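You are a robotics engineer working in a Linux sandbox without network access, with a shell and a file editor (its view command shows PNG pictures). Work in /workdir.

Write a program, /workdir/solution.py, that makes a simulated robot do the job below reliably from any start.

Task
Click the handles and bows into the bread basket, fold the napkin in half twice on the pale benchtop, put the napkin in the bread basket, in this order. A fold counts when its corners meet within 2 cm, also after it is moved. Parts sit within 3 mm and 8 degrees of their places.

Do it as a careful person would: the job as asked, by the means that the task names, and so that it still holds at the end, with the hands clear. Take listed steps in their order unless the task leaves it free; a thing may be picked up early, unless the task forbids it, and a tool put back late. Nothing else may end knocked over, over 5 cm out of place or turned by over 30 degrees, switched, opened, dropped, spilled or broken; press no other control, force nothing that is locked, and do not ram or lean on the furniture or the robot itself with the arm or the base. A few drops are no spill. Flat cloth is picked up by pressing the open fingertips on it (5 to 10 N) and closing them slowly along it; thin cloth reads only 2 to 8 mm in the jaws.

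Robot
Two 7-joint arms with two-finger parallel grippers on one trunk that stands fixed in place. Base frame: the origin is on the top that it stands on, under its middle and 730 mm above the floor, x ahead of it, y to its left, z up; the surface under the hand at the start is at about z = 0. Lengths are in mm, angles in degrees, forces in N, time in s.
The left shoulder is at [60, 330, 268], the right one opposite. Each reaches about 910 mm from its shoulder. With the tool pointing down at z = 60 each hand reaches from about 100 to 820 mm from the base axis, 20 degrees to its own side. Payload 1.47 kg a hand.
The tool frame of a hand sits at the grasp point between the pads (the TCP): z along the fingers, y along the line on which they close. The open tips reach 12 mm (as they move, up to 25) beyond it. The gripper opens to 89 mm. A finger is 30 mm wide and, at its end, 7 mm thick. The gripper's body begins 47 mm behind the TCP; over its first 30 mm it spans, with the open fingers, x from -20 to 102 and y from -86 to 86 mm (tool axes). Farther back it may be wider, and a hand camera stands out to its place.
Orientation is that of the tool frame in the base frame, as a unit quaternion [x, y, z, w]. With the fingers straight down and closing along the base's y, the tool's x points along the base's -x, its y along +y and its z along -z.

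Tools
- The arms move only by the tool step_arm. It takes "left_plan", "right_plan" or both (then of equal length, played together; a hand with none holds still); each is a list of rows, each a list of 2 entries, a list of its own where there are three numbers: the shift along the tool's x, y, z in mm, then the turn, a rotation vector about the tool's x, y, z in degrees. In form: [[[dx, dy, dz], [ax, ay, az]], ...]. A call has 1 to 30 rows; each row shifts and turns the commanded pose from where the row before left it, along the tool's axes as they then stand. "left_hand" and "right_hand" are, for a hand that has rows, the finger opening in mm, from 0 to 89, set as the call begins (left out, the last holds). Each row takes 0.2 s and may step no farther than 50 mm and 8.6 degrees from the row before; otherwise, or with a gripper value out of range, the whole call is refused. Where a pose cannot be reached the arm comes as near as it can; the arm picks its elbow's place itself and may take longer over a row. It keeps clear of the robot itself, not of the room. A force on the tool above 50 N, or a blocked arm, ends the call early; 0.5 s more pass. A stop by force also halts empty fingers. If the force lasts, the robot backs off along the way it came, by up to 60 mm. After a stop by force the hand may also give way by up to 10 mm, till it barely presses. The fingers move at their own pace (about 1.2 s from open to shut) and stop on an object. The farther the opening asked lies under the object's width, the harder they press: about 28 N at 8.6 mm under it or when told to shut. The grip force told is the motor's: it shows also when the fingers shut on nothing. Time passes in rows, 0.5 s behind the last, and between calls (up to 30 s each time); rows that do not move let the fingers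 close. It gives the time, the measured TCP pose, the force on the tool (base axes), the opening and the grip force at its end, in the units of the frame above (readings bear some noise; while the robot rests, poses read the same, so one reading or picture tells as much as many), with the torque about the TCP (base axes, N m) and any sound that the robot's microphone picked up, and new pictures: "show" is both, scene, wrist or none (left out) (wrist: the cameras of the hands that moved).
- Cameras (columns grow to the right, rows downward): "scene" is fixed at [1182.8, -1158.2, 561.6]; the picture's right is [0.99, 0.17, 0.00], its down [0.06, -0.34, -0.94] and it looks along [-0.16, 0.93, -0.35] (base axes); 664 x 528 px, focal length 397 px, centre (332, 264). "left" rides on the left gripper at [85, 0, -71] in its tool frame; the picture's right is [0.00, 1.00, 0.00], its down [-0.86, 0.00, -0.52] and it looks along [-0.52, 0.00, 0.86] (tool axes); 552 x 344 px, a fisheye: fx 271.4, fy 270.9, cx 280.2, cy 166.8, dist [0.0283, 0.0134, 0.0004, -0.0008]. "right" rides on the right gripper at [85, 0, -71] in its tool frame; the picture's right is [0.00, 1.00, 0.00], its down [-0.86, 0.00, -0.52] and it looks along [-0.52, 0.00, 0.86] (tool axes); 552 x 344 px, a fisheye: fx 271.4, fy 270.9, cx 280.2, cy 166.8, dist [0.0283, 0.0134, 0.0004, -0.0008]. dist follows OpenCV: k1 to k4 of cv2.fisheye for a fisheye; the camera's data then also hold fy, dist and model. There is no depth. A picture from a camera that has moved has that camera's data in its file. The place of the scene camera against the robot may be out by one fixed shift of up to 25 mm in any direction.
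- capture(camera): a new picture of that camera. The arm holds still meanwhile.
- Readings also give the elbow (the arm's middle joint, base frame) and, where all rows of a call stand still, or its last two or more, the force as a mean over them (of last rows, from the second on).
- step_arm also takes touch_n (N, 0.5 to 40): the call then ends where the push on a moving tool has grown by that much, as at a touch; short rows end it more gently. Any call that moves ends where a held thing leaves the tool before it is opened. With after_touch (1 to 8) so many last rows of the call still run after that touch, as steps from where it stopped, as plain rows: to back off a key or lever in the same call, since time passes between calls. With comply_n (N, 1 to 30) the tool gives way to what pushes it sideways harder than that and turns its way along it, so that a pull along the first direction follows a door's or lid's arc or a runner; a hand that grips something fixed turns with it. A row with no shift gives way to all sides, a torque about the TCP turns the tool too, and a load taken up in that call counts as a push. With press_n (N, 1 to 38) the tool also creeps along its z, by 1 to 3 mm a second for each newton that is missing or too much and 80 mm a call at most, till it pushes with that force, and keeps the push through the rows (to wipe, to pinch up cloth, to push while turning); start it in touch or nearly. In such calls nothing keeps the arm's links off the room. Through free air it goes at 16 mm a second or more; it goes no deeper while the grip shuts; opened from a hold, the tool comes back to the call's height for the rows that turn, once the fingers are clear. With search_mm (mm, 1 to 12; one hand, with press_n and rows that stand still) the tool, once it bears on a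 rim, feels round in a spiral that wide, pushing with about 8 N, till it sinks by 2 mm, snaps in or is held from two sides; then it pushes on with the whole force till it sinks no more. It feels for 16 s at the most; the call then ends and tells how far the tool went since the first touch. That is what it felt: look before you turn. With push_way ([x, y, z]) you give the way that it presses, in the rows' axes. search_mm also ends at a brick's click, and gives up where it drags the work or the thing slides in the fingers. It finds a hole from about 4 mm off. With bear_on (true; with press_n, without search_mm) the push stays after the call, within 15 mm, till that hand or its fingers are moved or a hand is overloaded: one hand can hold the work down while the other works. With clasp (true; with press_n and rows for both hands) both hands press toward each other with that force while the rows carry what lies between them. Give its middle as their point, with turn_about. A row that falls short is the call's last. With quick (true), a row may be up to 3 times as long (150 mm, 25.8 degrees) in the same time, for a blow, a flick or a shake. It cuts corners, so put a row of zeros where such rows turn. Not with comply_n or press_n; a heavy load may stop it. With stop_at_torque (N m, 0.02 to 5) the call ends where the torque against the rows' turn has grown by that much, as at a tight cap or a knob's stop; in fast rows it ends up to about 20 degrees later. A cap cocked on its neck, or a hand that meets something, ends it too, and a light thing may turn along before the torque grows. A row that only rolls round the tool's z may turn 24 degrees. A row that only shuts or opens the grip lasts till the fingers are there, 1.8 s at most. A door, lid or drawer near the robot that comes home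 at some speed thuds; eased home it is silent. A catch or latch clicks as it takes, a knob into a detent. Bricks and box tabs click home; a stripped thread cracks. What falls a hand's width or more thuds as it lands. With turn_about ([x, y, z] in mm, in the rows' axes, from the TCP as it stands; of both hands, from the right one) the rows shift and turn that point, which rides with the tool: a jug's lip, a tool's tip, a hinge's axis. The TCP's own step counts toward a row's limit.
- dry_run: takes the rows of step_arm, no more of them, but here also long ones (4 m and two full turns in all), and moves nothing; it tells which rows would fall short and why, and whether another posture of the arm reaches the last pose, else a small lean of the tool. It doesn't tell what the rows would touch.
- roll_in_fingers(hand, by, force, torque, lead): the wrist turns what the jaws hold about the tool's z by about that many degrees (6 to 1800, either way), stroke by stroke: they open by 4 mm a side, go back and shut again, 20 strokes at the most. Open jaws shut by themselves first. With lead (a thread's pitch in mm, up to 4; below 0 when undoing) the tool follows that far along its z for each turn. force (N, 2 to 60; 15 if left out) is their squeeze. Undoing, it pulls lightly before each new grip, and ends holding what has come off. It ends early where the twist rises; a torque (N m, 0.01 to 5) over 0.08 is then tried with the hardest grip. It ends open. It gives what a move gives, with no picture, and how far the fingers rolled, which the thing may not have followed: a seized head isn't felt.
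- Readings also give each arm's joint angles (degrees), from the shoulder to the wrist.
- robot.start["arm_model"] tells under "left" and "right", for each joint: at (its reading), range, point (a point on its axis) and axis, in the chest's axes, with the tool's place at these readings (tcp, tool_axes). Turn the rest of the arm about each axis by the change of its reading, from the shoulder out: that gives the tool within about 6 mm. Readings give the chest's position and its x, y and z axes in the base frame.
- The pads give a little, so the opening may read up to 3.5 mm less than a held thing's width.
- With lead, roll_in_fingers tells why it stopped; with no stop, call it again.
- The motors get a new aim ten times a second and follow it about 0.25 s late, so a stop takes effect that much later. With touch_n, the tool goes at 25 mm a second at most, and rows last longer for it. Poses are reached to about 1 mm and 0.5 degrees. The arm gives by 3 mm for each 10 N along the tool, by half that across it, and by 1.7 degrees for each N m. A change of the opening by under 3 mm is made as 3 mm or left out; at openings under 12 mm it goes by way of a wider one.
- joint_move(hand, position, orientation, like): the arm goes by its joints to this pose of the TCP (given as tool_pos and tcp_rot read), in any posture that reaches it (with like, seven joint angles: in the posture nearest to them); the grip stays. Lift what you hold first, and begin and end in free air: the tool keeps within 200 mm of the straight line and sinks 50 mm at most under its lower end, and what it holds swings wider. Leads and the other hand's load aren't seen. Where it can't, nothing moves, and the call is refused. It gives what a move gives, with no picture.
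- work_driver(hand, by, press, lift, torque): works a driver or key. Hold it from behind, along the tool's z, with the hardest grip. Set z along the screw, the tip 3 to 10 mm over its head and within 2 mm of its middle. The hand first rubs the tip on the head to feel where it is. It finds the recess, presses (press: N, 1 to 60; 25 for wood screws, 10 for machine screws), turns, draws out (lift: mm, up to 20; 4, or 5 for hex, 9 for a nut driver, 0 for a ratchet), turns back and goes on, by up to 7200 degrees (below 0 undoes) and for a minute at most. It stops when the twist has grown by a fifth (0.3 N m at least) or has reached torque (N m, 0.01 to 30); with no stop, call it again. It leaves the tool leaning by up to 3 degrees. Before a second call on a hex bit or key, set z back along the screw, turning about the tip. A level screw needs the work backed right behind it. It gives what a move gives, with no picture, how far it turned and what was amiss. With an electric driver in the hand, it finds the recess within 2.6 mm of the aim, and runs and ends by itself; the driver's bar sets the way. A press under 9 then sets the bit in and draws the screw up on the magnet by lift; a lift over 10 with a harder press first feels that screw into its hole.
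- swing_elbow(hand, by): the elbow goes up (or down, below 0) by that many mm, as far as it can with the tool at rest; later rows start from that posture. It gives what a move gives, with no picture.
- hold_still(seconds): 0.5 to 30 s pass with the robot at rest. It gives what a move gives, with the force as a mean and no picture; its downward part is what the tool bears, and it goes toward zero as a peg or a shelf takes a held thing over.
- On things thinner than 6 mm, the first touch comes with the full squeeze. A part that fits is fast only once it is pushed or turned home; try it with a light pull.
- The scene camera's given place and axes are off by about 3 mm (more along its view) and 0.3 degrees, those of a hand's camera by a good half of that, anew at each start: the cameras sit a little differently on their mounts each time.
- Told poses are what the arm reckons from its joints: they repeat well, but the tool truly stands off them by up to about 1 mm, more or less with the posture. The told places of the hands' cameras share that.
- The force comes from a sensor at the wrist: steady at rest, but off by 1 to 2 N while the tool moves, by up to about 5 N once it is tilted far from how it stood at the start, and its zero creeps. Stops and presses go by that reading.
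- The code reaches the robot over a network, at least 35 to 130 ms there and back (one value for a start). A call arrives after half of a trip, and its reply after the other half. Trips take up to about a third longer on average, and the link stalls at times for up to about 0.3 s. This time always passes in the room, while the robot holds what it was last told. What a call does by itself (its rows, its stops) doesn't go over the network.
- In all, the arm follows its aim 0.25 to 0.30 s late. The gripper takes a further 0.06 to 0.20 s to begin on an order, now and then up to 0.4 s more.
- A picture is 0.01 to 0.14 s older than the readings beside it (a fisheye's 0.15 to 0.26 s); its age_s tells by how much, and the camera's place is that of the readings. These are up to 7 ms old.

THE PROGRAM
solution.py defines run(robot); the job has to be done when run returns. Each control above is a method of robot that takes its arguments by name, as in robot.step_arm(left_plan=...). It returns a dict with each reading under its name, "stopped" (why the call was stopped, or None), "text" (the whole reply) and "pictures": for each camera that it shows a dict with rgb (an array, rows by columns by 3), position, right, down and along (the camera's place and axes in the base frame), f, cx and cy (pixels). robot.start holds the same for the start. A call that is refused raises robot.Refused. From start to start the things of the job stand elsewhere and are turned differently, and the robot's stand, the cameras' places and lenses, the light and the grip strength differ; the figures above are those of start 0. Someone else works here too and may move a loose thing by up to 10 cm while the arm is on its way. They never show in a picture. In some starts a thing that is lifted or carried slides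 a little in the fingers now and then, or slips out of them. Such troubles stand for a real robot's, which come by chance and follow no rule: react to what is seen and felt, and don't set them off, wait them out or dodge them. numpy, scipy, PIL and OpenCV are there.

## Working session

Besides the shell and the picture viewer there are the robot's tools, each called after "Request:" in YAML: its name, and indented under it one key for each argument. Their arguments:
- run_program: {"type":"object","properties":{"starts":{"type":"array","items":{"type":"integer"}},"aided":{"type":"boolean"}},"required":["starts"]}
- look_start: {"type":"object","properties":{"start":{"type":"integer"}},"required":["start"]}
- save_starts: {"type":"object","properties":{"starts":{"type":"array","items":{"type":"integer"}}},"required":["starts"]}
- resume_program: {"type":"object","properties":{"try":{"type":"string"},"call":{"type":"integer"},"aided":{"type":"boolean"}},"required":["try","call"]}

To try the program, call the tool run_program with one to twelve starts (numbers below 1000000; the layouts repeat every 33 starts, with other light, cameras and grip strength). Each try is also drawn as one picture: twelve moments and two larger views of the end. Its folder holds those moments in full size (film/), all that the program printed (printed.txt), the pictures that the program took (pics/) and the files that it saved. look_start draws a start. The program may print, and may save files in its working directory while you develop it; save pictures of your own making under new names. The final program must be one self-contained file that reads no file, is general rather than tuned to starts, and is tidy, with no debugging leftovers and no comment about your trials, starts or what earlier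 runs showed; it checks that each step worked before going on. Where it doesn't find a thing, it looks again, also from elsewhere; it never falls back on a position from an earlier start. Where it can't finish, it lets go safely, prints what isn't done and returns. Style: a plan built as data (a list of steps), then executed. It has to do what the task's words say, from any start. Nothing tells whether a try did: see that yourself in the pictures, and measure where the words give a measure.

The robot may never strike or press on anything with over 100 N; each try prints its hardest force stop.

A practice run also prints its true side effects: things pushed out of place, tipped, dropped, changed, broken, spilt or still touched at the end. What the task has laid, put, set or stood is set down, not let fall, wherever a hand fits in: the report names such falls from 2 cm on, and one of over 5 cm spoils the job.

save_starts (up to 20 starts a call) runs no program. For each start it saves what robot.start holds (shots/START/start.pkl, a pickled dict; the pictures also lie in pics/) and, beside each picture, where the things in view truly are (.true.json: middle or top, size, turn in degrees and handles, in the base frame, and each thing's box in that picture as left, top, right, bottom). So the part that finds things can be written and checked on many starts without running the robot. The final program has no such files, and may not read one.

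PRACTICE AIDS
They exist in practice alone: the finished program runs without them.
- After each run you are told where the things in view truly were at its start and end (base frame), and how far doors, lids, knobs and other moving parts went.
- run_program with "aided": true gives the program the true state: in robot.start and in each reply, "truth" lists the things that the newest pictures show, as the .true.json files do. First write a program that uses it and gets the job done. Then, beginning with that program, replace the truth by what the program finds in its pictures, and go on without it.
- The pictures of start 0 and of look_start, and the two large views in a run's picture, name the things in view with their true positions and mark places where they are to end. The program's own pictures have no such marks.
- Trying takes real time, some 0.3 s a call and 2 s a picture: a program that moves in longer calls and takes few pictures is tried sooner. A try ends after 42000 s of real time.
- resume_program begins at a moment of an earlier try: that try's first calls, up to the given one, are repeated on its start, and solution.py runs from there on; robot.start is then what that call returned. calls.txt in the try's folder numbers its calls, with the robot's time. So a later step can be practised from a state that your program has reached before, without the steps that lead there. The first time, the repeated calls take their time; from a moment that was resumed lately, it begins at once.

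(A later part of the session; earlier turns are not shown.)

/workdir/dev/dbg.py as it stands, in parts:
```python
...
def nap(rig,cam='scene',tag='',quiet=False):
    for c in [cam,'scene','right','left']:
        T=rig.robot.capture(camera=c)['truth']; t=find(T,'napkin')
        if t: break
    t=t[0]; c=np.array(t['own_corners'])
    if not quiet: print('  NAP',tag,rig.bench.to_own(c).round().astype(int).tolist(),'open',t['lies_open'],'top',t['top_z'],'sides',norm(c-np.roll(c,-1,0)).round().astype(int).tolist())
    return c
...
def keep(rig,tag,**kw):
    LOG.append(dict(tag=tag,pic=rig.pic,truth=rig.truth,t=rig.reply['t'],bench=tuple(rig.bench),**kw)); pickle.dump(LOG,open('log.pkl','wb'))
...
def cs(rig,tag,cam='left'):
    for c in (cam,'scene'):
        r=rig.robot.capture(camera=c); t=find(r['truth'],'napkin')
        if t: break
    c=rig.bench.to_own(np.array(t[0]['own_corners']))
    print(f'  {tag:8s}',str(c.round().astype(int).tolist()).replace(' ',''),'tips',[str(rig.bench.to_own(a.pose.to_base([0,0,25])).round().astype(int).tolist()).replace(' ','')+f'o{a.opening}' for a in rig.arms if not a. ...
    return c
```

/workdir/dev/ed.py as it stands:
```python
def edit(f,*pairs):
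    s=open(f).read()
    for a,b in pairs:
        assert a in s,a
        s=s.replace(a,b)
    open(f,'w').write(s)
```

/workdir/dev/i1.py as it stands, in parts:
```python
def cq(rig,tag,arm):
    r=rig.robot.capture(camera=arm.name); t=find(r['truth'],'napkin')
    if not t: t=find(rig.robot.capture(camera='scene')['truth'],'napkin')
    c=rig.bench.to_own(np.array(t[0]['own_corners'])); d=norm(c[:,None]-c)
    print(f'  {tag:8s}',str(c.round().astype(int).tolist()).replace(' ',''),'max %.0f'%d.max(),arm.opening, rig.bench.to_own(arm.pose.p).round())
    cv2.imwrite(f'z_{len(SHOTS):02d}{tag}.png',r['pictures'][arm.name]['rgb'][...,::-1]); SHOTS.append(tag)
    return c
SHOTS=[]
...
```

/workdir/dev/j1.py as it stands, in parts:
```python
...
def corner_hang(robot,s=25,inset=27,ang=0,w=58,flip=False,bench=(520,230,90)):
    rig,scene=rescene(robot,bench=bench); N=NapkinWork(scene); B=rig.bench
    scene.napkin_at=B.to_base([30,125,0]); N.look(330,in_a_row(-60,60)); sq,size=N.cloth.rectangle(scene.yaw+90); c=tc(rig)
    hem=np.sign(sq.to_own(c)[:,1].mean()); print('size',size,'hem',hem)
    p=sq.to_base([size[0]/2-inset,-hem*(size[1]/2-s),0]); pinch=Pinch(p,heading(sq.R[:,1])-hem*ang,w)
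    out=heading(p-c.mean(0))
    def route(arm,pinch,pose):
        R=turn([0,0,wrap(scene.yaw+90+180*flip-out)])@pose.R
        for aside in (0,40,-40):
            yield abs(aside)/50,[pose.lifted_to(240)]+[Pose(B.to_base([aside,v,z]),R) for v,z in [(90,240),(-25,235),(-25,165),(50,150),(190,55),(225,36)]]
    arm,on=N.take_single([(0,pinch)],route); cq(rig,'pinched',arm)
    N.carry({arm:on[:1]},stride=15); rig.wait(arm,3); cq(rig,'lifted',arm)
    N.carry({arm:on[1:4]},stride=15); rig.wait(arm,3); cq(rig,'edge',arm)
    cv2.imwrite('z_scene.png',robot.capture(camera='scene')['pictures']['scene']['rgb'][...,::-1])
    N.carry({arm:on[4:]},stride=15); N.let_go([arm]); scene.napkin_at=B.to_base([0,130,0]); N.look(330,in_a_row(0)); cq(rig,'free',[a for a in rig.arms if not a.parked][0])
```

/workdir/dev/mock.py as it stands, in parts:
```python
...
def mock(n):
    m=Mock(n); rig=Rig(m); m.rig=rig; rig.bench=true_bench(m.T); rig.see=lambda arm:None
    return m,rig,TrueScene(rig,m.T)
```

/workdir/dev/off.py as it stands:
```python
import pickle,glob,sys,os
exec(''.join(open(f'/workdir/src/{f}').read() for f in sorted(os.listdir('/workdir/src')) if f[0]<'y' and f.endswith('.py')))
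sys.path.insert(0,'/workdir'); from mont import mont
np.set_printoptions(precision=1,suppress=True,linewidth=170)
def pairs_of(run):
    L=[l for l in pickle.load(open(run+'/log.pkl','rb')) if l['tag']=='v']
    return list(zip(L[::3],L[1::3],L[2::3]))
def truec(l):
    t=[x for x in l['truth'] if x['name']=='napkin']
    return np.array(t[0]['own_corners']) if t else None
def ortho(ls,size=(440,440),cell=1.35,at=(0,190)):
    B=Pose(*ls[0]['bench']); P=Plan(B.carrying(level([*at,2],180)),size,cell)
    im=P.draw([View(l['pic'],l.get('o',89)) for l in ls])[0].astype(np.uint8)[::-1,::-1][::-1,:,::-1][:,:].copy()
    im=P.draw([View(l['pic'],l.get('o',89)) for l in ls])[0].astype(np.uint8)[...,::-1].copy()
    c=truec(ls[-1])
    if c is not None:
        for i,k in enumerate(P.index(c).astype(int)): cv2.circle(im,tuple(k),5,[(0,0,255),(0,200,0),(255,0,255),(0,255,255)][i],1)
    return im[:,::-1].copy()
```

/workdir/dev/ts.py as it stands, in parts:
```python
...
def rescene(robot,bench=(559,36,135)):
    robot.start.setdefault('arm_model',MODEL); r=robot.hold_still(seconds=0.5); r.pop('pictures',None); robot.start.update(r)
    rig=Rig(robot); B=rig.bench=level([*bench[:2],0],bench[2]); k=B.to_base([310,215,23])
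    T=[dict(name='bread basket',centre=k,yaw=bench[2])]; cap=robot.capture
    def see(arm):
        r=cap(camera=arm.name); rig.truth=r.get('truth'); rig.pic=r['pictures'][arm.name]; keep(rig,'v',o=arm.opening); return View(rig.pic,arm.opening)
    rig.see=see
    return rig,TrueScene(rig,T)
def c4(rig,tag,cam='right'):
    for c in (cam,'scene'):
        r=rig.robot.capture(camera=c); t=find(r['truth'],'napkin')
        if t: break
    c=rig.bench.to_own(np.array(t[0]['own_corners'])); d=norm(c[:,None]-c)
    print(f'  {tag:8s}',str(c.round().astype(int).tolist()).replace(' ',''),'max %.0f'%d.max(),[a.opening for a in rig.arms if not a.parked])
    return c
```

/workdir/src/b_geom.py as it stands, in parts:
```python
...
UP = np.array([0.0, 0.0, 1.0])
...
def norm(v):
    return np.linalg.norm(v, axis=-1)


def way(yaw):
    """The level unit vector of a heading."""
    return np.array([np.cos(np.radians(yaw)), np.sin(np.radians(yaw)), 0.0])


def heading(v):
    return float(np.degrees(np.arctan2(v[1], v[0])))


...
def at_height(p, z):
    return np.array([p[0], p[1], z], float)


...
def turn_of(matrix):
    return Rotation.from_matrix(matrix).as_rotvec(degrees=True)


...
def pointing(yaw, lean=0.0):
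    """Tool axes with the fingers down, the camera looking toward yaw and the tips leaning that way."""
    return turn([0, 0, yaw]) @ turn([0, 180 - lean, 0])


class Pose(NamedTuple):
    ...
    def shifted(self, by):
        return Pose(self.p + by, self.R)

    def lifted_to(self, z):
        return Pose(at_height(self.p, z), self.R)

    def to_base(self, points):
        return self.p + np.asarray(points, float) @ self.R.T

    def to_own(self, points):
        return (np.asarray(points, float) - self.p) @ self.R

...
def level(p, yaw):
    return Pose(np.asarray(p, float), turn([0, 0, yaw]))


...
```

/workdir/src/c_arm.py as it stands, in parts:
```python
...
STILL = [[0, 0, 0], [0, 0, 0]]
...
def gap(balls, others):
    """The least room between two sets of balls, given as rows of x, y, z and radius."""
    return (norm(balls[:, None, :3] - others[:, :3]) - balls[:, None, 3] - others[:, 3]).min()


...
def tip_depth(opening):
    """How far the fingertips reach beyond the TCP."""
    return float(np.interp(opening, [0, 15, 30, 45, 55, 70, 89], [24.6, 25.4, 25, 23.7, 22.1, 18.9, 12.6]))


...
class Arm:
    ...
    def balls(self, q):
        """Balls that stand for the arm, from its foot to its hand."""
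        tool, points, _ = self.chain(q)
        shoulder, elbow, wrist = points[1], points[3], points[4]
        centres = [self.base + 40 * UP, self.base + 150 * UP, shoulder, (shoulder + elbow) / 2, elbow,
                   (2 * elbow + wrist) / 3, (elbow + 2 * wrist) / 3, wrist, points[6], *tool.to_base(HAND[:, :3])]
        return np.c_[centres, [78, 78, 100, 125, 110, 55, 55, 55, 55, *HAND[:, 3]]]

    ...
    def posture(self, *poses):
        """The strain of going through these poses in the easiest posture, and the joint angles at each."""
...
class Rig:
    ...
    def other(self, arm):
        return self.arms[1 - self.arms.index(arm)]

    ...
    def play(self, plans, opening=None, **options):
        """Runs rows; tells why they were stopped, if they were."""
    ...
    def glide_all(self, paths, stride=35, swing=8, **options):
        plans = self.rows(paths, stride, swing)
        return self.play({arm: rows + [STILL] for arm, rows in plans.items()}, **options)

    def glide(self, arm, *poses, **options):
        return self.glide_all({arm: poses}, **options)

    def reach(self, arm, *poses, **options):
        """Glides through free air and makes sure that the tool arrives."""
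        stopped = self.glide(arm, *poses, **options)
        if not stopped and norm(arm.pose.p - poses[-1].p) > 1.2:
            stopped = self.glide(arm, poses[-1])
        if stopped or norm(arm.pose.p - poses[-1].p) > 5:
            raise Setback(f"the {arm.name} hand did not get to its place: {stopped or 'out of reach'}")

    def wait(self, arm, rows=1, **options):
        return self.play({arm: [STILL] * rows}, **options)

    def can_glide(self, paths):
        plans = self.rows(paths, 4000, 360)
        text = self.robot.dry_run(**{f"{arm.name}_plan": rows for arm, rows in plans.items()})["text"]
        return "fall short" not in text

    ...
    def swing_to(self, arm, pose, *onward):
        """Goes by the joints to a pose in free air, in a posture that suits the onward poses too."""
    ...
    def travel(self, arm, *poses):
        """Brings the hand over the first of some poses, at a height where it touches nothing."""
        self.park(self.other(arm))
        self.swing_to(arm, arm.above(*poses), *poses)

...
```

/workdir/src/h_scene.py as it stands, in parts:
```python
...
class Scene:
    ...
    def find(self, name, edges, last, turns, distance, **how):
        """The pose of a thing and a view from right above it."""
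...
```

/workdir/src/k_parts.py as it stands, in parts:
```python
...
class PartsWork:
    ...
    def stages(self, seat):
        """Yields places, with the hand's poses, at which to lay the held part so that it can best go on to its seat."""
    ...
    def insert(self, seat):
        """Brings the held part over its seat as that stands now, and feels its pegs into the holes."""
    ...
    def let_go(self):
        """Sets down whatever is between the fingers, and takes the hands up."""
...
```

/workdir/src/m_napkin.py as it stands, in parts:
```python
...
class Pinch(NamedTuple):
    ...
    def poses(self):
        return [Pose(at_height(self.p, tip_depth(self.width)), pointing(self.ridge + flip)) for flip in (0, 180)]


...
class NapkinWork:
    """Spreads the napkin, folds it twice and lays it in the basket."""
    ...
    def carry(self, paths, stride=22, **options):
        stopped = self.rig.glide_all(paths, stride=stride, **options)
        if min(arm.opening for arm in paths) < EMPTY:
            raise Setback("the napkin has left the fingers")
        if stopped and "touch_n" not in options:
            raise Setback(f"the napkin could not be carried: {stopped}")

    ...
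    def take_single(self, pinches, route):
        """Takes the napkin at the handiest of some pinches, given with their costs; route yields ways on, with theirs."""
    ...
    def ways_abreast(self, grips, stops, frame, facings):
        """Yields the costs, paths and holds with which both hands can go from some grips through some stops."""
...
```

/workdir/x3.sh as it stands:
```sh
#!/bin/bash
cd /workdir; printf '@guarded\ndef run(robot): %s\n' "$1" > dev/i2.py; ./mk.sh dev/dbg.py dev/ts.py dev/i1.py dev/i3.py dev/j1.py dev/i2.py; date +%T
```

```bash
cd /workdir && cat >> dev/j1.py <<'EOF'
def strip_truth(rig,arm):
    r=rig.robot.capture(camera=arm.name); t=find(r['truth'],'napkin')
    if not t: t=find(rig.robot.capture(camera='scene')['truth'],'napkin')
    if not t: t=find(rig.robot.capture(camera=rig.other(arm).name)['truth'],'napkin')
    rig.pic=r['pictures'][arm.name]; rig.truth=t
    return np.array(t[0]['own_corners'],float)
def strip_frame(rig,c,yaw):
    """x along the strip, y from hems to crease; origin at the hems' middle; order: indices of the -x pair and +x pair"""
    x=c@way(yaw); o=np.argsort(x); a,b=c[o[:2]].mean(0),c[o[2:]].mean(0)
    return level(at_height((a+b)/2,0),heading(b-a)),o
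def pinch_trial(N,arm,c,stages,du,dv,F=7,lift=40,undo=True,tag=''):
    rig=N.rig; f,o=strip_frame(rig,c,N.scene.yaw); p=f.to_base([du,77+dv,0])
    pose=min(Pinch(p,heading(f.R[:,1]),stages[0][0]).poses(),key=lambda P: norm(turn_of(P.R.T@arm.pose.R)))
    def rel(k):
        q=f.to_own(k); return str(np.r_[q[o[1],:2]-q[o[0],:2],q[o[3],:2]-q[o[2],:2],q[o[2:],0].mean()-q[o[:2],0].mean()].round().astype(int).tolist()).replace(' ','')
    out=f'T{tag} {arm.name[0]} o{"".join(map(str,o))} z{(c[o,2]).round().astype(int).tolist()} {stages} du{du:.0f} dv{dv} {rel(c)}'.replace(', ',',')
    rig.reach(arm,pose.shifted(15*UP),opening=stages[0][0]); rec=[c]
    for k,(w,to) in enumerate(stages):
        if k: rig.wait(arm,1,opening=w)
        rig.glide(arm,pose.lifted_to(tip_depth(w)-8),stride=5,touch_n=4); rig.wait(arm,3,press_n=F); rig.wait(arm,2,opening=to,press_n=F)
        rig.glide(arm,arm.pose.shifted(9*UP)); q=strip_truth(rig,arm); rec.append(q); out+=f' | {arm.opening} {rel(q)}'
    read=arm.opening
    if lift and 2.2<read<8:
        rig.glide(arm,arm.pose.shifted(lift*UP),stride=12); q=strip_truth(rig,arm); rec.append(q); out+=f' |L {rel(q)}'
        keep(rig,'lift',o=arm.opening,rec=rec,stages=stages,du=du,dv=dv,pose=tuple(pose),order=o)
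    print(out)
    if undo:
        rig.glide(arm,pose.lifted_to(17),stride=8,touch_n=4); rig.wait(arm,2,press_n=F)
        for w in (25,45,62,76): rig.wait(arm,1,opening=w,press_n=F)
        rig.glide(arm,arm.pose.shifted(25*UP))
    return strip_truth(rig,arm)
def trials(robot,specs,bench=(520,230,90),**kw):
    rig,scene=rescene(robot,bench=bench); N=NapkinWork(scene); globals().update(QUIET=True)
    c=strip_truth(rig,rig.arms[0]); f,o=strip_frame(rig,c,scene.yaw); N.pinch=lambda *a: None
    arm,_=N.take_single([(0,Pinch(f.to_base([0,77,0]),heading(f.R[:,1]),44))],lambda a,p,P: [(0,[P.lifted_to(190)])])
    for s in specs: c=pinch_trial(N,arm,c,*s,**kw)
    print(rig.bench.to_own(c).round().tolist(),rig.reply['t'])
EOF
./x3.sh "S=[(40,14),(44,0)]; trials(robot,[(S,4,0),(S,0,0),(S,2,0),(S,-2,0),(S,0,0)])"
```

```text
checked
07:48:18
```

Request:
resume_program:
  try: "057_start17"
  call: 115
  aided: true

```text
start 17: the program ran to its end; ended at 340 s after 111 calls; force stops 0; side effects: none; picture: runs/109_start17/film.png
truly, at the start (base frame, mm): rope handle middle [399.0, -200.0, 44.0], turned 99.0 degrees; rope handle middle [392.0, -151.0, 44.0], turned 99.0 degrees; twine bow middle [305.0, 10.0, 19.0], turned 176.0 degrees; twine bow middle [409.0, -37.0, 25.0], turned 99.0 degrees; twine bow middle [418.0, 35.0, 19.0], turned 180.0 degrees; napkin middle [253.0, 190.0, 14.0], its own corners [[396.0, 155.0, 1.0], [322.0, 159.0, 1.0], [102.0, 259.0, 1.0], [259.0, 126.0, 1.0]], 31% lying open; pale benchtop top [120.0, 230.0, 0.0], turned 90.0 degrees; bread basket top [305.0, 540.0, 5.0], turned 90.0 degrees; bread basket middle [305.0, 540.0, 23.0], turned 90.0 degrees; handle board middle [382.0, -92.0, 11.0], turned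 99.0 degrees
truly, at the end (base frame, mm): rope handle middle [399.0, -200.0, 44.0], turned 99.0 degrees; rope handle middle [392.0, -151.0, 44.0], turned 99.0 degrees; twine bow middle [305.0, 10.0, 19.0], turned 176.0 degrees; twine bow middle [409.0, -37.0, 25.0], turned 99.0 degrees; twine bow middle [418.0, 35.0, 19.0], turned 180.0 degrees; napkin middle [410.0, 236.0, 5.0], its own corners [[518.0, 129.0, 1.0], [456.0, 372.0, 2.0], [459.0, 373.0, 1.0], [507.0, 115.0, 2.0]], 43% lying open; pale benchtop top [120.0, 230.0, 0.0], turned 90.0 degrees; bread basket top [305.0, 540.0, 5.0], turned 90.0 degrees; bread basket middle [305.0, 540.0, 23.0], turned 90.0 degrees; handle board middle [382.0, -92.0, 11.0], turned 99.0 degrees; dyed twine ball middle [-105.0, 795.0, 31.0], turned -50.0 degrees
T r o0312 z[5,3,2,1] [(40,14),(44,0)] du4 dv0 [5,5,0,1,314] | 13.5 [5,4,6,2,297] | 3.3 [5,5,9,3,260] |L [5,4,9,3,230]
T r o0312 z[3,2,5,1] [(40,14),(44,0)] du0 dv0 [5,5,8,3,284] | 14.1 [5,4,8,3,269] | 9.9 [5,5,7,4,241]
T r o0312 z[4,3,5,1] [(40,14),(44,0)] du2 dv0 [5,5,6,3,301] | 13.2 [5,4,6,3,281] | 3.3 [5,5,7,3,252] |L [6,4,6,3,220]
T r o0312 z[5,3,5,1] [(40,14),(44,0)] du-2 dv0 [5,4,5,1,265] | 10.8 [5,4,5,1,244] | 8.7 [4,4,6,1,226]
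T r o0312 z[7,4,5,1] [(40,14),(44,0)] du0 dv0 [2,5,5,1,269] | 14.1 [1,3,5,1,259] | 3.3 [-5,7,6,-1,225] |L [-11,12,6,0,194]
[[-101.0, 2.0, 1.0], [142.0, 64.0, 2.0], [143.0, 61.0, 1.0], [-115.0, 13.0, 2.0]] 339.7
```

```bash
cd /workdir; diff <(sed -n '/handling the napkin/,/the plan/p' runs/048_start13/solution.py) src/m_napkin.py | grep '^<' | cut -c1-190 | head -70; tail -12 runs/048_start13/solution.py
```

```text
< PLEAT = 1.3, 7.5          # what the jaws read on a proper pleat, at least and at most
< EMPTY = 0.6               # jaws that read less hold nothing
< CLOSE = 200               # of two hands nearer than this, one leans away
<     tilts: dict           # of the hands about their closing lines
<         self.cloth = self.hems = self.nose = None
<     def look(self, distance=430, shifts=(-110, 0, 110), arms=None):
<         self.look(380, (-50, 50), [self.rig.other(holder)])
<         views = self.rig.look(target, 380, (-80, 0, 80), [self.rig.other(holder)], SPOT_SIGHT)
<     def fits(self, poses, opening, margin=5):
<         return all(room(pose, opening, self.scene.boxes) > margin for pose in poses)
<         for arm, pinch, pose, onward in best_first(pinches, ways):
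<     def track(self, arm, facing, aside, stops, frame=None, tilt=0):
<             pose = tilted(pose, tilt * pose.R[:, 1])
<         return {arm: self.track(arm, hold.facings[arm], arm.side * hold.span / 2, stops, hold.frame, hold.tilts[arm])
<                 for arm in self.rig.arms}
<         """Yields the costs, grips, paths and holds with which both hands can go from some grips through some stops."""
<             if abs(twist) > 135 or not self.fits(poses, WIDE_PINCH if span < CLOSE else NARROW_PINCH):
<             for away in arms if span < CLOSE and not facings else [None]:
<                 tilts = {arm: 0 if arm is not away else -24 if grip[arm].R[:, 0] @ line * arm.side > 0 else 32 for arm in arms}
<                 hold = Hold({**nearest, **facings}, tilts, span, frame)
<                 paths = self.abreast(hold, stops)
<                 for arm in arms:
<                     pose = tilted(grip[arm], tilts[arm] * grip[arm].R[:, 1])
<                     turning = Pose(centre + halfway @ at_height(pose.p - middle, 200), halfway @ pose.R)
<                     paths[arm][:0] = pose.shifted(10 * UP), pose.lifted_to(LOW_TRAVEL_Z), turning
<                 yield self.rig.strain(paths), grip, paths, hold
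<         for _, grip, paths, hold, pinches in cheapest(ways)[:6]:
<             order = sorted(pinches, key=lambda arm: (not hold.tilts[arm], arm.parked))
<                 start = grip[arm].shifted(60 * unit(at_height(grip[arm].p - grip[rig.other(arm)].p, 0)) * (hold.span < CLOSE))
<                 if not any(rig.try_travel(arm, start.shifted(aside * arm.side * way(self.scene.yaw)).lifted_to(110), grip[arm],
<                 self.pinch(arm, grip[arm], pinches[arm].width)
<                 if hold.tilts[arm]:
<                     self.carry({arm: paths[arm][:1]})
<     def fold(self, lines):
<         self.carry(self.abreast(hold, FOLDING[1:3]), stride=15)
<         self.rig.wait(self.left, 3)
<         self.carry(self.abreast(hold, FOLDING[3:]), stride=15)
<         self.let_go(self.rig.arms)
<         self.scene.napkin_at = hold.frame.to_base([0, FOLDING[-1][0] - 60, 0])
< 
<     def fold_once(self):
<         self.fold([[Pinch(hem.to_base([side * (NAPKIN / 2 - 22), NAPKIN / 2, 0]), heading(hem.R[:, 0])) for side in (1, -1)]
<                    for hem in self.hems])
<         strip, size = self.cloth.rectangle(self.scene.yaw)
<         self.fold([[Pinch(strip.to_base([0, side * (size[1] / 2 - 24), 0]), heading(strip.R[:, 1]), WIDE_PINCH) for side in (1, -1)]])
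<         self.nose = self.scene.yaw + 90
<         square, size = self.cloth.rectangle(self.nose)
<             yield 0, [pose.lifted_to(150)] + [Pose(basket.to_base([x, 0, z]) - 15 * R[:, 0], R) for x, z in OVER_THE_RIM]
< 
<         pinch = Pinch(square.to_base([size[0] / 2 - 24, 0, 0]), heading(square.R[:, 1]), WIDE_PINCH)
<         self.lay_square(*self.take_single([(0, pinch)], route))
<     def lay_square(self, arm, onward):
<         self.carry({arm: onward[:2]}, stride=15)
<         self.rig.wait(arm, 4)
<         self.carry({arm: onward[2:]}, stride=15)
<         self.let_go([arm])
<         self.nose = heading(onward[-1].p - onward[1].p)
<         self.scene.napkin_at = onward[-1].p - 55 * way(self.nose)
<         self.look(330, (-60, 60))
< # ---------------------------------------------------------------- the plan
    ag=G['agreeing']
    def lag(*a):
        cs=ag(*a); print('   seen',[(which(rig,c.p),round(float(c.score),3)) for c in cs]); return cs
    G['agreeing']=lag
    wrapm(N,'pinch',lambda r,a,p,w: print('   pinch',a.name[0],which(rig,p.p),rig.bench.to_own(p.p)[:2].round(),a.opening))
    wrapm(N,'let_go',None,lambda arms,o=34,rise=70,**k: rise==20 and print('   bad pinch',arms[0].opening))
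    wrapm(N,'take_pair',lambda h,*k: print('   pair span %.0f'%h.span,list(h.facings.values()),list(h.tilts.values()),[a.opening for a in rig.arms]))
@guarded
def run(robot):
    rig,scene=rescene(robot); L,R=rig.arms; B=rig.bench; N=NapkinWork(scene); napkin_log(N)
    c=c4(rig,'start'); scene.napkin_at=B.to_base(c.mean(0)+[0,75,0])
    N.look(330,(-60,60)); N.fold_again(); c4(rig,'fold2'); N.look(330,(-60,60))
```

```bash
cd /workdir && for r in 051 052 053 054 055; do d=runs/${r}_start13; echo "== $r"; cat $d/printed.txt | cut -c1-130 | head -12; done; sed -n '/^@guarded/,$p' runs/055_start13/solution.py | cut -c1-220; ls runs/055_start13 runs/051_start13
```

```text
== 051
  start    [[141,26,3],[139,32,1],[-170,47,1],[-170,43,1]] max 312 [0.0, 35.6]
  pinched  [[148,48,6],[144,37,4],[-153,45,1],[-152,39,2]] max 302 [2.7]
far -293.00718392528205 r 102.50359196264102
  top      [[52,64,111],[51,54,103],[-146,44,1],[-143,38,2]] max 227 [2.7]
  down     [[-61,52,12],[-67,45,8],[-149,47,1],[-147,42,2]] max 89 [2.7]
  open     [[-62,49,5],[-66,44,6],[-149,47,1],[-147,42,2]] max 87 [23.5]
  sweep25  [[-97,39,11],[-91,43,11],[-149,47,1],[-148,42,1]] max 59 [23.5]
  sweep50  [[-100,44,15],[-95,45,14],[-153,46,1],[-152,40,1]] max 59 [23.5]
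  sweep80  [[-111,49,16],[-102,44,15],[-160,45,1],[-158,38,1]] max 60 [23.5]
== 052
  start    [[-62,49,5],[-66,44,6],[-149,47,1],[-147,42,2]] max 87 [0.0, 23.5]
  up       [[-62,49,5],[-66,44,6],[-149,47,1],[-147,42,2]] max 87 [0.0, 23.5]
  rake50   [[-74,46,5],[-76,45,5],[-157,38,1],[-153,30,1]] max 83 [0.0, 88.8]
  rake90   [[-109,54,4],[-108,49,4],[-184,42,1],[-179,25,1]] max 76 [0.0, 88.8]
  rake120  [[-136,54,5],[-136,49,5],[-204,52,1],[-200,30,1]] max 69 [0.0, 88.8]
  rake160  [[-178,55,6],[-177,49,6],[-240,56,1],[-236,33,1]] max 63 [0.0, 88.8]
== 053
  start    [[-62,49,5],[-66,44,6],[-149,47,1],[-147,42,2]] max 87 [0.0, 23.5]
  up       [[-62,49,5],[-66,44,6],[-149,47,1],[-147,42,2]] max 87 [0.0, 23.5]
  rake0    [[-64,48,7],[-66,44,6],[-149,47,1],[-147,42,2]] max 86 [0.0, 88.8]
  rake25   [[-85,54,11],[-86,47,8],[-149,46,1],[-147,40,2]] max 66 [0.0, 88.8]
  rake50   [[-106,49,11],[-93,47,12],[-152,46,1],[-150,37,1]] max 60 [0.0, 88.8]
  rake75   [[-132,52,14],[-99,48,12],[-153,47,1],[-150,33,3]] max 55 [0.0, 88.8]
  up       [[-130,40,12],[-98,48,11],[-152,46,1],[-151,33,1]] max 56 [0.0, 88.8]
== 054
  start    [[141,26,3],[139,32,1],[-170,47,1],[-170,43,1]] max 312 [0.0, 35.6]
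90 90 inf
90 -90 inf
-90 90 inf
-90 -90 inf
EXC IndexError('list index out of range') [('run', 1236)]
== 055
  start    [[141,26,3],[139,32,1],[-170,47,1],[-170,43,1]] max 312 [0.0, 35.6]
1 90 90 5.805040413249958 [np.float64(1.1469466375081063), np.float64(4.580754193119971)]
1 90 -90 inf [np.float64(1.1469466375081063), inf]
1 -90 90 inf [np.float64(1.517835444025114), np.float64(4.580754193119971)]
1 -90 -90 inf [np.float64(1.517835444025114), inf]
-1 90 90 inf [np.float64(0.7940778777397123), np.float64(0.07081207156643729)]
-1 90 -90 inf [np.float64(0.7940778777397123), np.float64(4.990519358674922)]
-1 -90 90 inf [np.float64(0.4062848928072157), np.float64(0.07081207156643729)]
-1 -90 -90 inf [np.float64(0.4062848928072157), np.float64(4.990519358674922)]
  pinched  [[111,25,5],[122,38,2],[-151,46,1],[-149,42,1]] max 272 [2.7, 1.9]
far -290.29361827265825 r 104.14680913632913
  top      [[8,29,110],[18,42,108],[-144,45,1],[-143,40,1]] max 194 [2.7, 1.9]
@guarded
def run(robot):
    rig,scene=rescene(robot); L,R=rig.arms; B=rig.bench; by=scene.yaw; N=NapkinWork(scene)
    c=c4(rig,'start'); a,b=c[:2].mean(0),c[2:].mean(0); t=heading(a-b); F=B.carrying(level(at_height(a,0),t))   # x out of the near end
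    best=[]
    for s,fl,fr in itertools.product((1,-1),(90,-90),(90,-90)):
        ys={L:75-57*s,R:75+57*s}
        Rs={L:F.R@turn([TILT*s,0,0])@pointing(fl),R:F.R@turn([-TILT*s,0,0])@pointing(fr)}
        paths={k:[tipat(F.to_base([x,ys[k],z]),Rs[k]) for x,z in((-IN,4),(-140,110),(-270,10))] for k in(L,R)}
        best.append((rig.strain(paths),Rs,ys)); print(s,fl,fr,best[-1][0],[k.strain(*p) for k,p in paths.items()])
    _,Rs,ys=cheapest(best)[0]
    at=lambda x,z,w=0,o=0:{k:tipat(F.to_base([x,ys[k]+o*np.sign(ys[k]-76),z+4]),Rs[k],w) for k in(L,R)}
    path=lambda *xs:{k:[at(*x)[k] for x in xs] for k in(L,R)}
    rig.travel(R,at(-IN,100,0,40)[R]); rig.travel(L,at(-IN,100,0,60)[L],alone=False)
    rig.glide_all(path((-IN,35,W)),opening=W); rig.glide_all(path((-IN,5,W)),stride=8)
    rig.play({k:[STILL]*5 for k in(L,R)},press_n=8); rig.play({k:[STILL]*2 for k in(L,R)},opening=0,press_n=8)
    rig.glide_all({k:[k.pose.shifted(8*UP)] for k in(L,R)}); c=c4(rig,'pinched'); shot(rig,'a')
    far=F.to_own(B.to_base(c[2:].mean(0)))[0]; end=far+IN+22; mid=(end-IN)/2; r=-IN-mid; print('far',far,'r',r)
    N.carry(path(*[(mid+r*np.cos(np.radians(g)),12+0.95*r*np.sin(np.radians(g))) for g in(20,45,70,90)]),stride=12); c4(rig,'top')
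    N.carry(path(*[(mid+r*np.cos(np.radians(g)),Z+0.95*r*np.sin(np.radians(g))) for g in(110,135,160,180)]),stride=12); c4(rig,'down'); shot(rig,'b')
    rig.play({k:[STILL]*2 for k in(L,R)},opening=24); c4(rig,'open')
    for d in (20,40,60):
        rig.glide_all(path((end-d,Z)),stride=8); c4(rig,f'sweep{d}'); shot(rig,f'd{d}')
    rig.glide_all(path((end-60,150,0,40))); c4(rig,'up'); overview(rig,'e',[-75,110,0],R)
W,IN,TILT,Z=50,30,15,7
runs/051_start13:
calls.txt
film
film.png
log.pkl
pics
printed.txt
solution.py
z_a_right.png
z_a_scene.png
z_b_right.png
z_b_scene.png
z_c_right.png
z_c_scene.png
z_d25_right.png
z_d25_scene.png
z_d50_right.png
z_d50_scene.png
z_d80_right.png
z_d80_scene.png
z_e_right.png
z_e_scene.png

runs/055_start13:
calls.txt
film
film.png
log.pkl
pics
printed.txt
solution.py
z_a_left.png
z_a_right.png
z_b_left.png
z_b_right.png
z_d20_left.png
z_d20_right.png
z_d40_left.png
z_d40_right.png
z_d60_left.png
z_d60_right.png
z_e_right.png
```

```bash
cd /workdir && cat dev/mock.py | head -50; cat > /tmp/two.py <<'EOF'
import sys; sys.path.insert(0,'dev')
from mock import *
for n in (2,4,14,17,18,20):
    m,rig,scene=mock(n); N=m.NapkinWork(scene); B=rig.bench; out=[]
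    for span in (140,):
      for u,v in ((0,115),(0,180),(0,240)):
        line=[m.Pinch(B.to_base([u,v+s*span/2,0]),scene.yaw+90,44) for s in (1,-1)]
        ways=[]
        for k,ends in enumerate((line,line[::-1])):
            grips={a:p.poses() for a,p in zip(rig.arms,ends)}
            ways+=[(w[0],k,list(w[2].facings.values())) for w in N.ways_abreast(grips,m.FOLDING,B,{})]
        ways.sort(key=lambda w:w[0]); out.append(f'v{v}:'+' '.join(f'{w[0]:.1f}/{w[1]}/{w[2]}' for w in ways[:2]))
    print(n,' | '.join(out))
EOF
time python3 /tmp/two.py
```

```text
exec(open('/workdir/dev/off.py').read()); exec(open('/workdir/dev/dbg.py').read()); exec(open('/workdir/dev/ts.py').read())
import json,copy
class Mock:
    class Refused(Exception): pass
    def __init__(self,n):
        self.start=pickle.load(open(f'/workdir/shots/{n}/start.pkl','rb'))
        self.T=[];
        for f in sorted(glob.glob(f'/workdir/shots/{n}/**/*.true.json',recursive=True)):
            for t in json.load(open(f))['things']:
                if not any(t['name']==o['name'] and t.get('centre',t.get('top'))==o.get('centre',o.get('top')) for o in self.T): self.T.append(t)
        self.s={k:v for k,v in self.start.items() if k!='pictures'}; self.rig=None; self.grip=2.0; self.calls=0
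    def setq(self,arm,q):
        P=arm.chain(q)[0]; self.s[arm.name+'_joint angles']=np.degrees(q).tolist()
    def setp(self,arm,P):
        self.s[arm.name+'_tool_pos']=P.p.tolist(); self.s[arm.name+'_tcp_rot']=Rotation.from_matrix(P.R).as_quat().tolist()
    def out(self): self.s['stopped']=None; self.s['text']=''; self.calls+=1; return dict(self.s)
    def step_arm(self,**a):
        if a.get('touch_n') and 'left_plan' in a and 'right_plan' in a:
            n=max(0,int((283-apart(*[x.pose.p for x in self.rig.arms]))/10)); a={**a,'left_plan':a['left_plan'][:min(n,2)],'right_plan':a['right_plan'][:min(n,2)]}
        for arm in self.rig.arms:
            P=arm.pose; q=arm.joints
            for sh,sp in a.get(arm.name+'_plan',[]):
                P=Pose(P.to_base(sh),P.R@turn(sp)); q2=arm.solve(P,q)
                if q2 is None: print('   MOCK unreachable',arm.name,self.rig.bench.to_own(P.p).round())
                else: q=q2
            self.setp(arm,P); self.setq(arm,q)
            if arm.name+'_hand' in a: self.s[arm.name+'_opening']=max(a[arm.name+'_hand'],self.grip)
        self.s['t']+=0.5+0.2*max(len(a.get(n+'_plan',[])) for n in('left','right'))
        return self.out()
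    def joint_move(self,hand,position,orientation,like):
        arm=[a for a in self.rig.arms if a.name==hand][0]
        self.setp(arm,Pose(np.array(position),Rotation.from_quat(orientation).as_matrix())); self.setq(arm,np.radians(like)); self.s['t']+=2.5; return self.out()
    def dry_run(self,**a): return {'text':''}
    def hold_still(self,**a): return self.out()
def mock(n):
    m=Mock(n); rig=Rig(m); m.rig=rig; rig.bench=true_bench(m.T); rig.see=lambda arm:None
    return m,rig,TrueScene(rig,m.T)Traceback (most recent call last):
  File "/tmp/two.py", line 4, in <module>
    m,rig,scene=mock(n); N=m.NapkinWork(scene); B=rig.bench; out=[]
                           ^^^^^^^^^^^^
AttributeError: 'Mock' object has no attribute 'NapkinWork'

real	0m0.664s
user	0m0.676s
sys	0m0.080s
```

```bash
cd /workdir && sed -i 's/m\.NapkinWork/NapkinWork/; s/m\.Pinch/Pinch/; s/m\.FOLDING/FOLDING/' /tmp/two.py && time python3 /tmp/two.py
```

```text
2 v115:6.7/1/[-180, 0] inf/0/[0, 0] | v180:7.6/1/[-180, 0] inf/0/[0, 0] | v240:8.7/1/[-180, 0] inf/0/[0, 0]
4 v115:inf/0/[0, 0] inf/0/[0, -180] | v180:inf/0/[0, 0] inf/0/[0, -180] | v240:inf/0/[0, 0] inf/0/[0, -180]
14 v115:inf/0/[0, 0] inf/0/[0, -180] | v180:inf/0/[0, 0] inf/0/[0, -180] | v240:inf/0/[0, 0] inf/0/[0, -180]
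17 v115:inf/0/[0, 0] inf/0/[0, -180] | v180:inf/0/[0, 0] inf/0/[0, -180] | v240:inf/0/[0, 0] inf/0/[0, -180]
18 v115:inf/0/[0, 0] inf/0/[0, -180] | v180:inf/0/[0, 0] inf/0/[0, -180] | v240:inf/0/[0, 0] inf/0/[0, -180]
20 v115:inf/0/[0, 0] inf/0/[0, -180] | v180:inf/0/[0, 0] inf/0/[0, -180] | v240:inf/0/[0, 0] inf/0/[0, -180]
real	0m23.174s
user	0m23.189s
sys	0m0.071s
```

```bash
cd /workdir && cat > /tmp/two.py <<'EOF'
import sys; sys.path.insert(0,'dev')
from mock import *
for n in (2,4,14,17,18,20):
    m,rig,scene=mock(n); N=NapkinWork(scene); B=rig.bench; out=[]; L,R=rig.arms
    for (u,v,z,h) in [(0,-25,195,0),(0,-25,132,0),(0,180,36,0),(0,115,25,90),(0,115,25,-90),(0,115,25,45),(0,115,25,-45),(0,220,25,90),(0,220,25,-90)]:
        best=(-99,)
        for fl,fr in itertools.product((0,180),(0,180)):
            P={a:Pose(B.to_base(np.array([u,v,z])+a.side*70*way(h)),pointing(scene.yaw+h+f)) for a,f in((L,fl),(R,fr))}
            s=[a.posture(P[a]) for a in (L,R)]
            if all(x[1] for x in s):
                bl,br=L.balls(s[0][1][0]),R.balls(s[1][1][0]); D=norm(bl[:,None,:3]-br[:,:3])-bl[:,None,3]-br[:,3]
                best=max(best,(round(D.min()),round(s[0][0]+s[1][0]),fl,fr,*map(int,np.unravel_index(D.argmin(),D.shape))))
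        out.append(f'{v},{z},{h}:'+str(best).replace(' ',''))
    print(n,' '.join(out))
EOF
time python3 /tmp/two.py
```

```text
2 -25,195,0:(30,2,180,0,8,8) -25,132,0:(30,2,180,0,8,8) 180,36,0:(30,3,180,0,8,8) 115,25,90:(-23,0,180,0,7,7) 115,25,-90:(30,3,180,0,8,8) 115,25,45:(18,1,180,0,8,7) 115,25,-45:(30,2,180,0,8,8) 220,25,90:(-35,3,180,180,7,7) 220,25,-90:(30,5,180,0,8,8)
4 -25,195,0:(30,1,180,0,8,8) -25,132,0:(30,1,180,0,8,8) 180,36,0:(30,3,180,0,8,8) 115,25,90:(14,1,180,0,8,7) 115,25,-90:(30,3,180,0,8,8) 115,25,45:(30,3,180,0,8,8) 115,25,-45:(30,3,180,0,8,8) 220,25,90:(18,1,180,0,8,7) 220,25,-90:(30,4,180,0,8,8)
14 -25,195,0:(30,2,180,0,8,8) -25,132,0:(30,2,180,0,8,8) 180,36,0:(30,6,180,0,8,8) 115,25,90:(9,2,180,0,8,7) 115,25,-90:(-11,5,180,180,9,12) 115,25,45:(30,4,180,0,8,8) 115,25,-45:(10,4,180,0,8,7) 220,25,90:(10,14,180,0,12,1) 220,25,-90:(-56,8,180,180,7,7)
17 -25,195,0:(31,2,180,0,8,8) -25,132,0:(31,2,180,0,8,8) 180,36,0:(29,5,180,0,8,8) 115,25,90:(-11,4,0,0,12,9) 115,25,-90:(9,1,180,0,7,8) 115,25,45:(13,4,180,0,7,8) 115,25,-45:(30,3,180,0,8,8) 220,25,90:(-56,6,180,180,7,7) 220,25,-90:(11,6,180,0,7,8)
18 -25,195,0:(30,1,180,0,8,8) -25,132,0:(30,1,180,0,8,8) 180,36,0:(30,5,180,0,8,8) 115,25,90:(12,1,180,0,8,7) 115,25,-90:(30,4,180,0,8,8) 115,25,45:(30,3,180,0,8,8) 115,25,-45:(30,5,180,0,8,8) 220,25,90:(16,2,180,0,8,7) 220,25,-90:(-51,5,180,180,7,7)
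20 -25,195,0:(30,1,180,0,8,8) -25,132,0:(31,1,180,0,8,8) 180,36,0:(30,4,180,0,8,8) 115,25,90:(19,1,180,0,8,7) 115,25,-90:(30,2,180,0,8,8) 115,25,45:(30,3,180,0,8,8) 115,25,-45:(30,4,180,0,8,8) 220,25,90:(26,2,180,0,8,7) 220,25,-90:(30,4,180,0,8,8)
real	0m1.238s
user	0m1.322s
sys	0m0.085s
```

```bash
cd /workdir && cat > /tmp/two.py <<'EOF'
import sys; sys.path.insert(0,'dev')
from mock import *
for n in (2,4,14,17,18,20):
    m,rig,scene=mock(n); N=NapkinWork(scene); B=rig.bench; L,R=rig.arms
    for h in (90,-90):
        paths={a:[Pose(B.to_base(np.array([0,v,z])+a.side*70*way(g)),pointing(scene.yaw+g+f)) for v,z,g in [(115,25,h),(115,200,h),(100,200,h/2),(90,200,0),(-25,195,0),(-25,132,0),(180,36,0)]] for a,f in((L,180),(R,0))}
        s={a:a.posture(*paths[a]) for a in (L,R)}
        rolls={a.name:[(lambda q: None if q is None else round(np.degrees(q[0][6])))(a.posture(P)[1]) for P in paths[a]] for a in (L,R)}
        print(n,h,[round(s[a][0],1) for a in (L,R)],[round(gap(L.balls(p),R.balls(q))) for p,q in zip(s[L][1],s[R][1])] if s[L][1] and s[R][1] else '',rolls)
EOF
time python3 /tmp/two.py
```

```text
2 90 [np.float64(5.5), np.float64(0.3)] [-23, -36, 18, 29, 30, 30, 30] {'left': [-86, -86, -134, 169, 161, 161, -169], 'right': [-9, -9, 31, 73, 76, 76, 69]}
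2 -90 [np.float64(3.0), np.float64(2.8)] [30, 30, 30, 29, 30, 30, 30] {'left': [80, 80, 125, 169, 161, 161, -169], 'right': [168, 168, 118, 73, 76, 76, 69]}
4 90 [inf, np.float64(1.9)]  {'left': [-126, -126, -169, 132, 125, 125, 139], 'right': [24, 24, 64, 108, 105, 105, 113]}
4 -90 [np.float64(1.1), inf]  {'left': [44, 44, 86, 132, 125, 125, 139], 'right': [-147, -147, 159, 108, 105, 105, 113]}
14 90 [inf, inf]  {'left': [-112, -112, -162, 146, 138, 138, 154], 'right': [17, 17, 55, 97, 95, 95, -67]}
14 -90 [np.float64(1.7), np.float64(8.4)] [-68, -43, -16, 12, 23, 19, 7] {'left': [56, 56, 99, 146, 138, 138, 154], 'right': [13, -154, 148, 97, 95, 95, -67]}
17 90 [np.float64(7.2), inf]  {'left': [32, -160, 144, 95, 94, 94, -72], 'right': [53, None, 96, 143, 135, 135, 150]}
17 -90 [np.float64(3.6), inf]  {'left': [14, 14, 52, 95, 94, 94, -72], 'right': [-116, -116, -166, 143, 135, 135, 150]}
18 90 [inf, np.float64(3.4)]  {'left': [-119, -119, -169, 139, 132, 132, 147], 'right': [21, 21, 60, 104, 101, 101, -60]}
18 -90 [np.float64(1.4), inf]  {'left': [50, 50, 93, 139, 132, 132, 147], 'right': [-150, -150, 155, 104, 101, 101, -60]}
20 90 [inf, np.float64(2.5)]  {'left': [-125, -125, None, 132, 124, 124, 140], 'right': [32, 32, 72, 117, 111, 111, 124]}
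20 -90 [np.float64(1.5), inf]  {'left': [44, 44, 86, 132, 124, 124, 140], 'right': [-137, -137, 169, 117, 111, 111, 124]}
real	0m1.011s
user	0m1.158s
sys	0m0.052s
```

```bash
cd /workdir && cat >> dev/j1.py <<'EOF'
def fold_two(robot,stages=((40,14),(44,0)),du=0,hem=8,crease=8,h=-90,F=7,d=1,stretch=0,bench=(520,230,90),width=153,full=True):
    rig,scene=rescene(robot,bench=bench); N=NapkinWork(scene); B=rig.bench; L,R=rig.arms; globals().update(QUIET=True)
    c=strip_truth(rig,L); f,o=strip_frame(rig,c,scene.yaw); g=heading(f.R[:,0])+h
    ys=[hem,width-crease][::1 if h<0 else -1]
    P={a:Pose(f.to_base([du,y,tip_depth(stages[0][0])]),pointing(g+fa)) for a,y,fa in zip((L,R),ys,(180,0))}
    def show(tag):
        q=f.to_own(strip_truth(rig,L if h<0 else R)); cv2.imwrite(f'z_{len(SHOTS):02d}{tag}.png',rig.pic['rgb'][...,::-1]); SHOTS.append(tag)
        print(f'{tag:8s}',str(q.round().astype(int).tolist()).replace(' ',''),'max %.0f'%norm(q[:,None]-q).max(),L.opening,R.opening)
    out={a:P[a].shifted(50*a.side*way(g)).lifted_to(150) for a in P}
    first=R if h<0 else L
    rig.travel(first,out[first],P[first]); rig.swing_to(rig.other(first),out[rig.other(first)],P[rig.other(first)])
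    both=lambda n,**k: rig.play({a:[STILL]*n for a in P},**k)
    rig.glide_all({a:[P[a].shifted(60*UP),P[a].shifted(12*UP)] for a in P},opening=stages[0][0])
    for k,(w,to) in enumerate(stages):
        if k: both(1,opening=w)
        rig.glide_all({a:[P[a].lifted_to(tip_depth(w)-8)] for a in P},stride=5,touch_n=4); both(4,press_n=F); both(2,opening=to,press_n=F)
        rig.glide_all({a:[P[a].lifted_to(36)] for a in P}); show('stage')
    def at(x,z,s=0): return {a:P[a].shifted(x*d*f.R[:,0]+s*a.side*way(g)).lifted_to(z) for a in P}
    def go(*xs,**k): N.carry({a:[at(*x)[a] for x in xs] for a in P},**k)
    go((0,195),stride=15); both(2); show('lifted')
    if stretch: go((0,195,stretch),stride=5); show('taut'); print(L.force,R.force)
    if not full: return
    go((-110,195,stretch),(-110,175,stretch),stride=15); both(3)
    go((-60,150,stretch),(0,110,stretch),(70,50,stretch),(95,36,stretch),stride=15); show('laid')
    N.let_go([L,R]); show('free')
EOF
./x3.sh "fold_two(robot,du=2,stretch=3)"
```

```text
checked
08:12:43
```

Request:
resume_program:
  try: "057_start17"
  call: 115
  aided: true

```text
start 17: the program ran to its end; ended at 219 s after 17 calls; force stops 0; side effects: none; picture: runs/110_start17/film.png
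truly, at the start (base frame, mm): rope handle middle [399.0, -200.0, 44.0], turned 99.0 degrees; rope handle middle [392.0, -151.0, 44.0], turned 99.0 degrees; twine bow middle [305.0, 10.0, 19.0], turned 176.0 degrees; twine bow middle [409.0, -37.0, 25.0], turned 99.0 degrees; twine bow middle [418.0, 35.0, 19.0], turned 180.0 degrees; napkin middle [253.0, 190.0, 14.0], its own corners [[396.0, 155.0, 1.0], [322.0, 159.0, 1.0], [102.0, 259.0, 1.0], [259.0, 126.0, 1.0]], 31% lying open; pale benchtop top [120.0, 230.0, 0.0], turned 90.0 degrees; bread basket top [305.0, 540.0, 5.0], turned 90.0 degrees; bread basket middle [305.0, 540.0, 23.0], turned 90.0 degrees; handle board middle [382.0, -92.0, 11.0], turned 99.0 degrees
truly, at the end (base frame, mm): rope handle middle [399.0, -200.0, 44.0], turned 99.0 degrees; rope handle middle [392.0, -151.0, 44.0], turned 99.0 degrees; twine bow middle [305.0, 10.0, 19.0], turned 176.0 degrees; twine bow middle [409.0, -37.0, 25.0], turned 99.0 degrees; twine bow middle [418.0, 35.0, 19.0], turned 180.0 degrees; napkin middle [404.0, 237.0, 2.0], its own corners [[481.0, 77.0, 5.0], [470.0, 393.0, 2.0], [469.0, 393.0, 1.0], [476.0, 82.0, 3.0]], 49% lying open; pale benchtop top [120.0, 230.0, 0.0], turned 90.0 degrees; bread basket top [305.0, 540.0, 5.0], turned 90.0 degrees; bread basket middle [305.0, 540.0, 23.0], turned 90.0 degrees; handle board middle [382.0, -92.0, 11.0], turned 99.0 degrees
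EXC Setback('the left arm finds no way to [516. 239. 150.]') [('run', 2320), ('fold_two', 2304), ('swing_to', 429)]
```

```bash
cd /workdir && python3 - <<'EOF'
exec(open('dev/ed.py').read())
edit('dev/j1.py',("""    out={a:P[a].shifted(50*a.side*way(g)).lifted_to(150) for a in P}
    first=R if h<0 else L
""","""    out={a:P[a].shifted(20*a.side*way(g)+90*a.side*f.R[:,0]).lifted_to(150) for a in P}
    first=L if h<0 else R
"""),("    both=lambda n,**k:","    print('ok',rig.can_glide({a:[P[a].shifted(60*UP),P[a]] for a in P}))\n    both=lambda n,**k:"))
EOF
./x3.sh "fold_two(robot,du=2,stretch=3)"; cat > /tmp/two.py <<'EOF'
import sys; sys.path.insert(0,'dev')
from mock import *
exec(open('dev/j1.py').read()); SHOTS=[]
m,rig,scene=mock(17); rig.pic={'rgb':np.zeros((4,4,3),np.uint8)}
import os; os.chdir('/tmp')
rescene=lambda r,bench:(rig,scene)
strip_truth=lambda rig,a: rig.bench.to_base(np.array([[-153,39,5],[163,50,2],[163,51,1],[-148,44,3.]]))
g=rig.play
def play(*a,**k):
    r=g(*a,**k); L,R=rig.arms; print('   gap %.0f'%gap(L.balls(L.joints),R.balls(R.joints)),np.degrees(L.joints).round(),np.degrees(R.joints).round()); return r
rig.play=play
fold_two(m,du=2,stretch=3)
EOF
python3 /tmp/two.py 2>&1 | uniq | tail -32
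```

```text
checked
08:53:43
ok True
   gap 7 [ 12.  11.   1. 140.  -0.  29.  15.] [  64.   43.    0.   88.   -0.   49. -117.]
   gap 8 [ 12.  12.   1. 140.  -0.  27.  15.] [  64.   44.    0.   88.   -0.   49. -117.]
   gap 7 [ 12.  11.   1. 140.  -0.  29.  15.] [  64.   43.    0.   88.   -0.   49. -117.]
stage    [[-159,-2,5],[157,0,2],[157,0,1],[-154,2,3]] max 316 14.0 14.0
   gap 7 [ 12.  11.   1. 140.  -0.  29.  15.] [  64.   43.    0.   88.   -0.   49. -117.]
   gap 8 [ 12.  12.   1. 140.  -0.  27.  15.] [  64.   44.    0.   88.   -0.   49. -117.]
   gap 7 [ 12.  11.   1. 140.  -0.  29.  15.] [  64.   43.    0.   88.   -0.   49. -117.]
stage    [[-159,-2,5],[157,0,2],[157,0,1],[-154,2,3]] max 316 2.0 2.0
   gap 7 [ 12.  -8.   1. 131.   0.  57.  14.] [  64.   32.    0.   78.   -0.   70. -117.]
lifted   [[-159,-2,5],[157,0,2],[157,0,1],[-154,2,3]] max 316 2.0 2.0
   gap 11 [ 12.  -7.   1. 131.   0.  57.  14.] [  65.   32.    0.   78.   -0.   70. -117.]
taut     [[-159,-2,5],[157,0,2],[157,0,1],[-154,2,3]] max 316 2.0 2.0
[0. 0. 0.] [0. 0. 0.]
   gap 18 [ 24.   1.   2. 124.  -0.  54.  28.] [  59.   14.   -0.  109.    0.   58. -122.]
   gap 7 [ -1.  10.   0. 142.  -0.  28.   1.] [  68.   65.    0.   48.   -0.   67. -113.]
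laid     [[-159,-2,5],[157,0,2],[157,0,1],[-154,2,3]] max 316 2.0 2.0
   gap 7 [ -1.  10.   0. 142.  -0.  28.   1.] [  68.   65.    0.   48.   -0.   67. -113.]
   gap -8 [ -1.  -1.   0. 140.   0.  41.   1.] [  68.   61.    0.   43.   -0.   76. -113.]
free     [[-159,-2,5],[157,0,2],[157,0,1],[-154,2,3]] max 316 34.0 34.0
```

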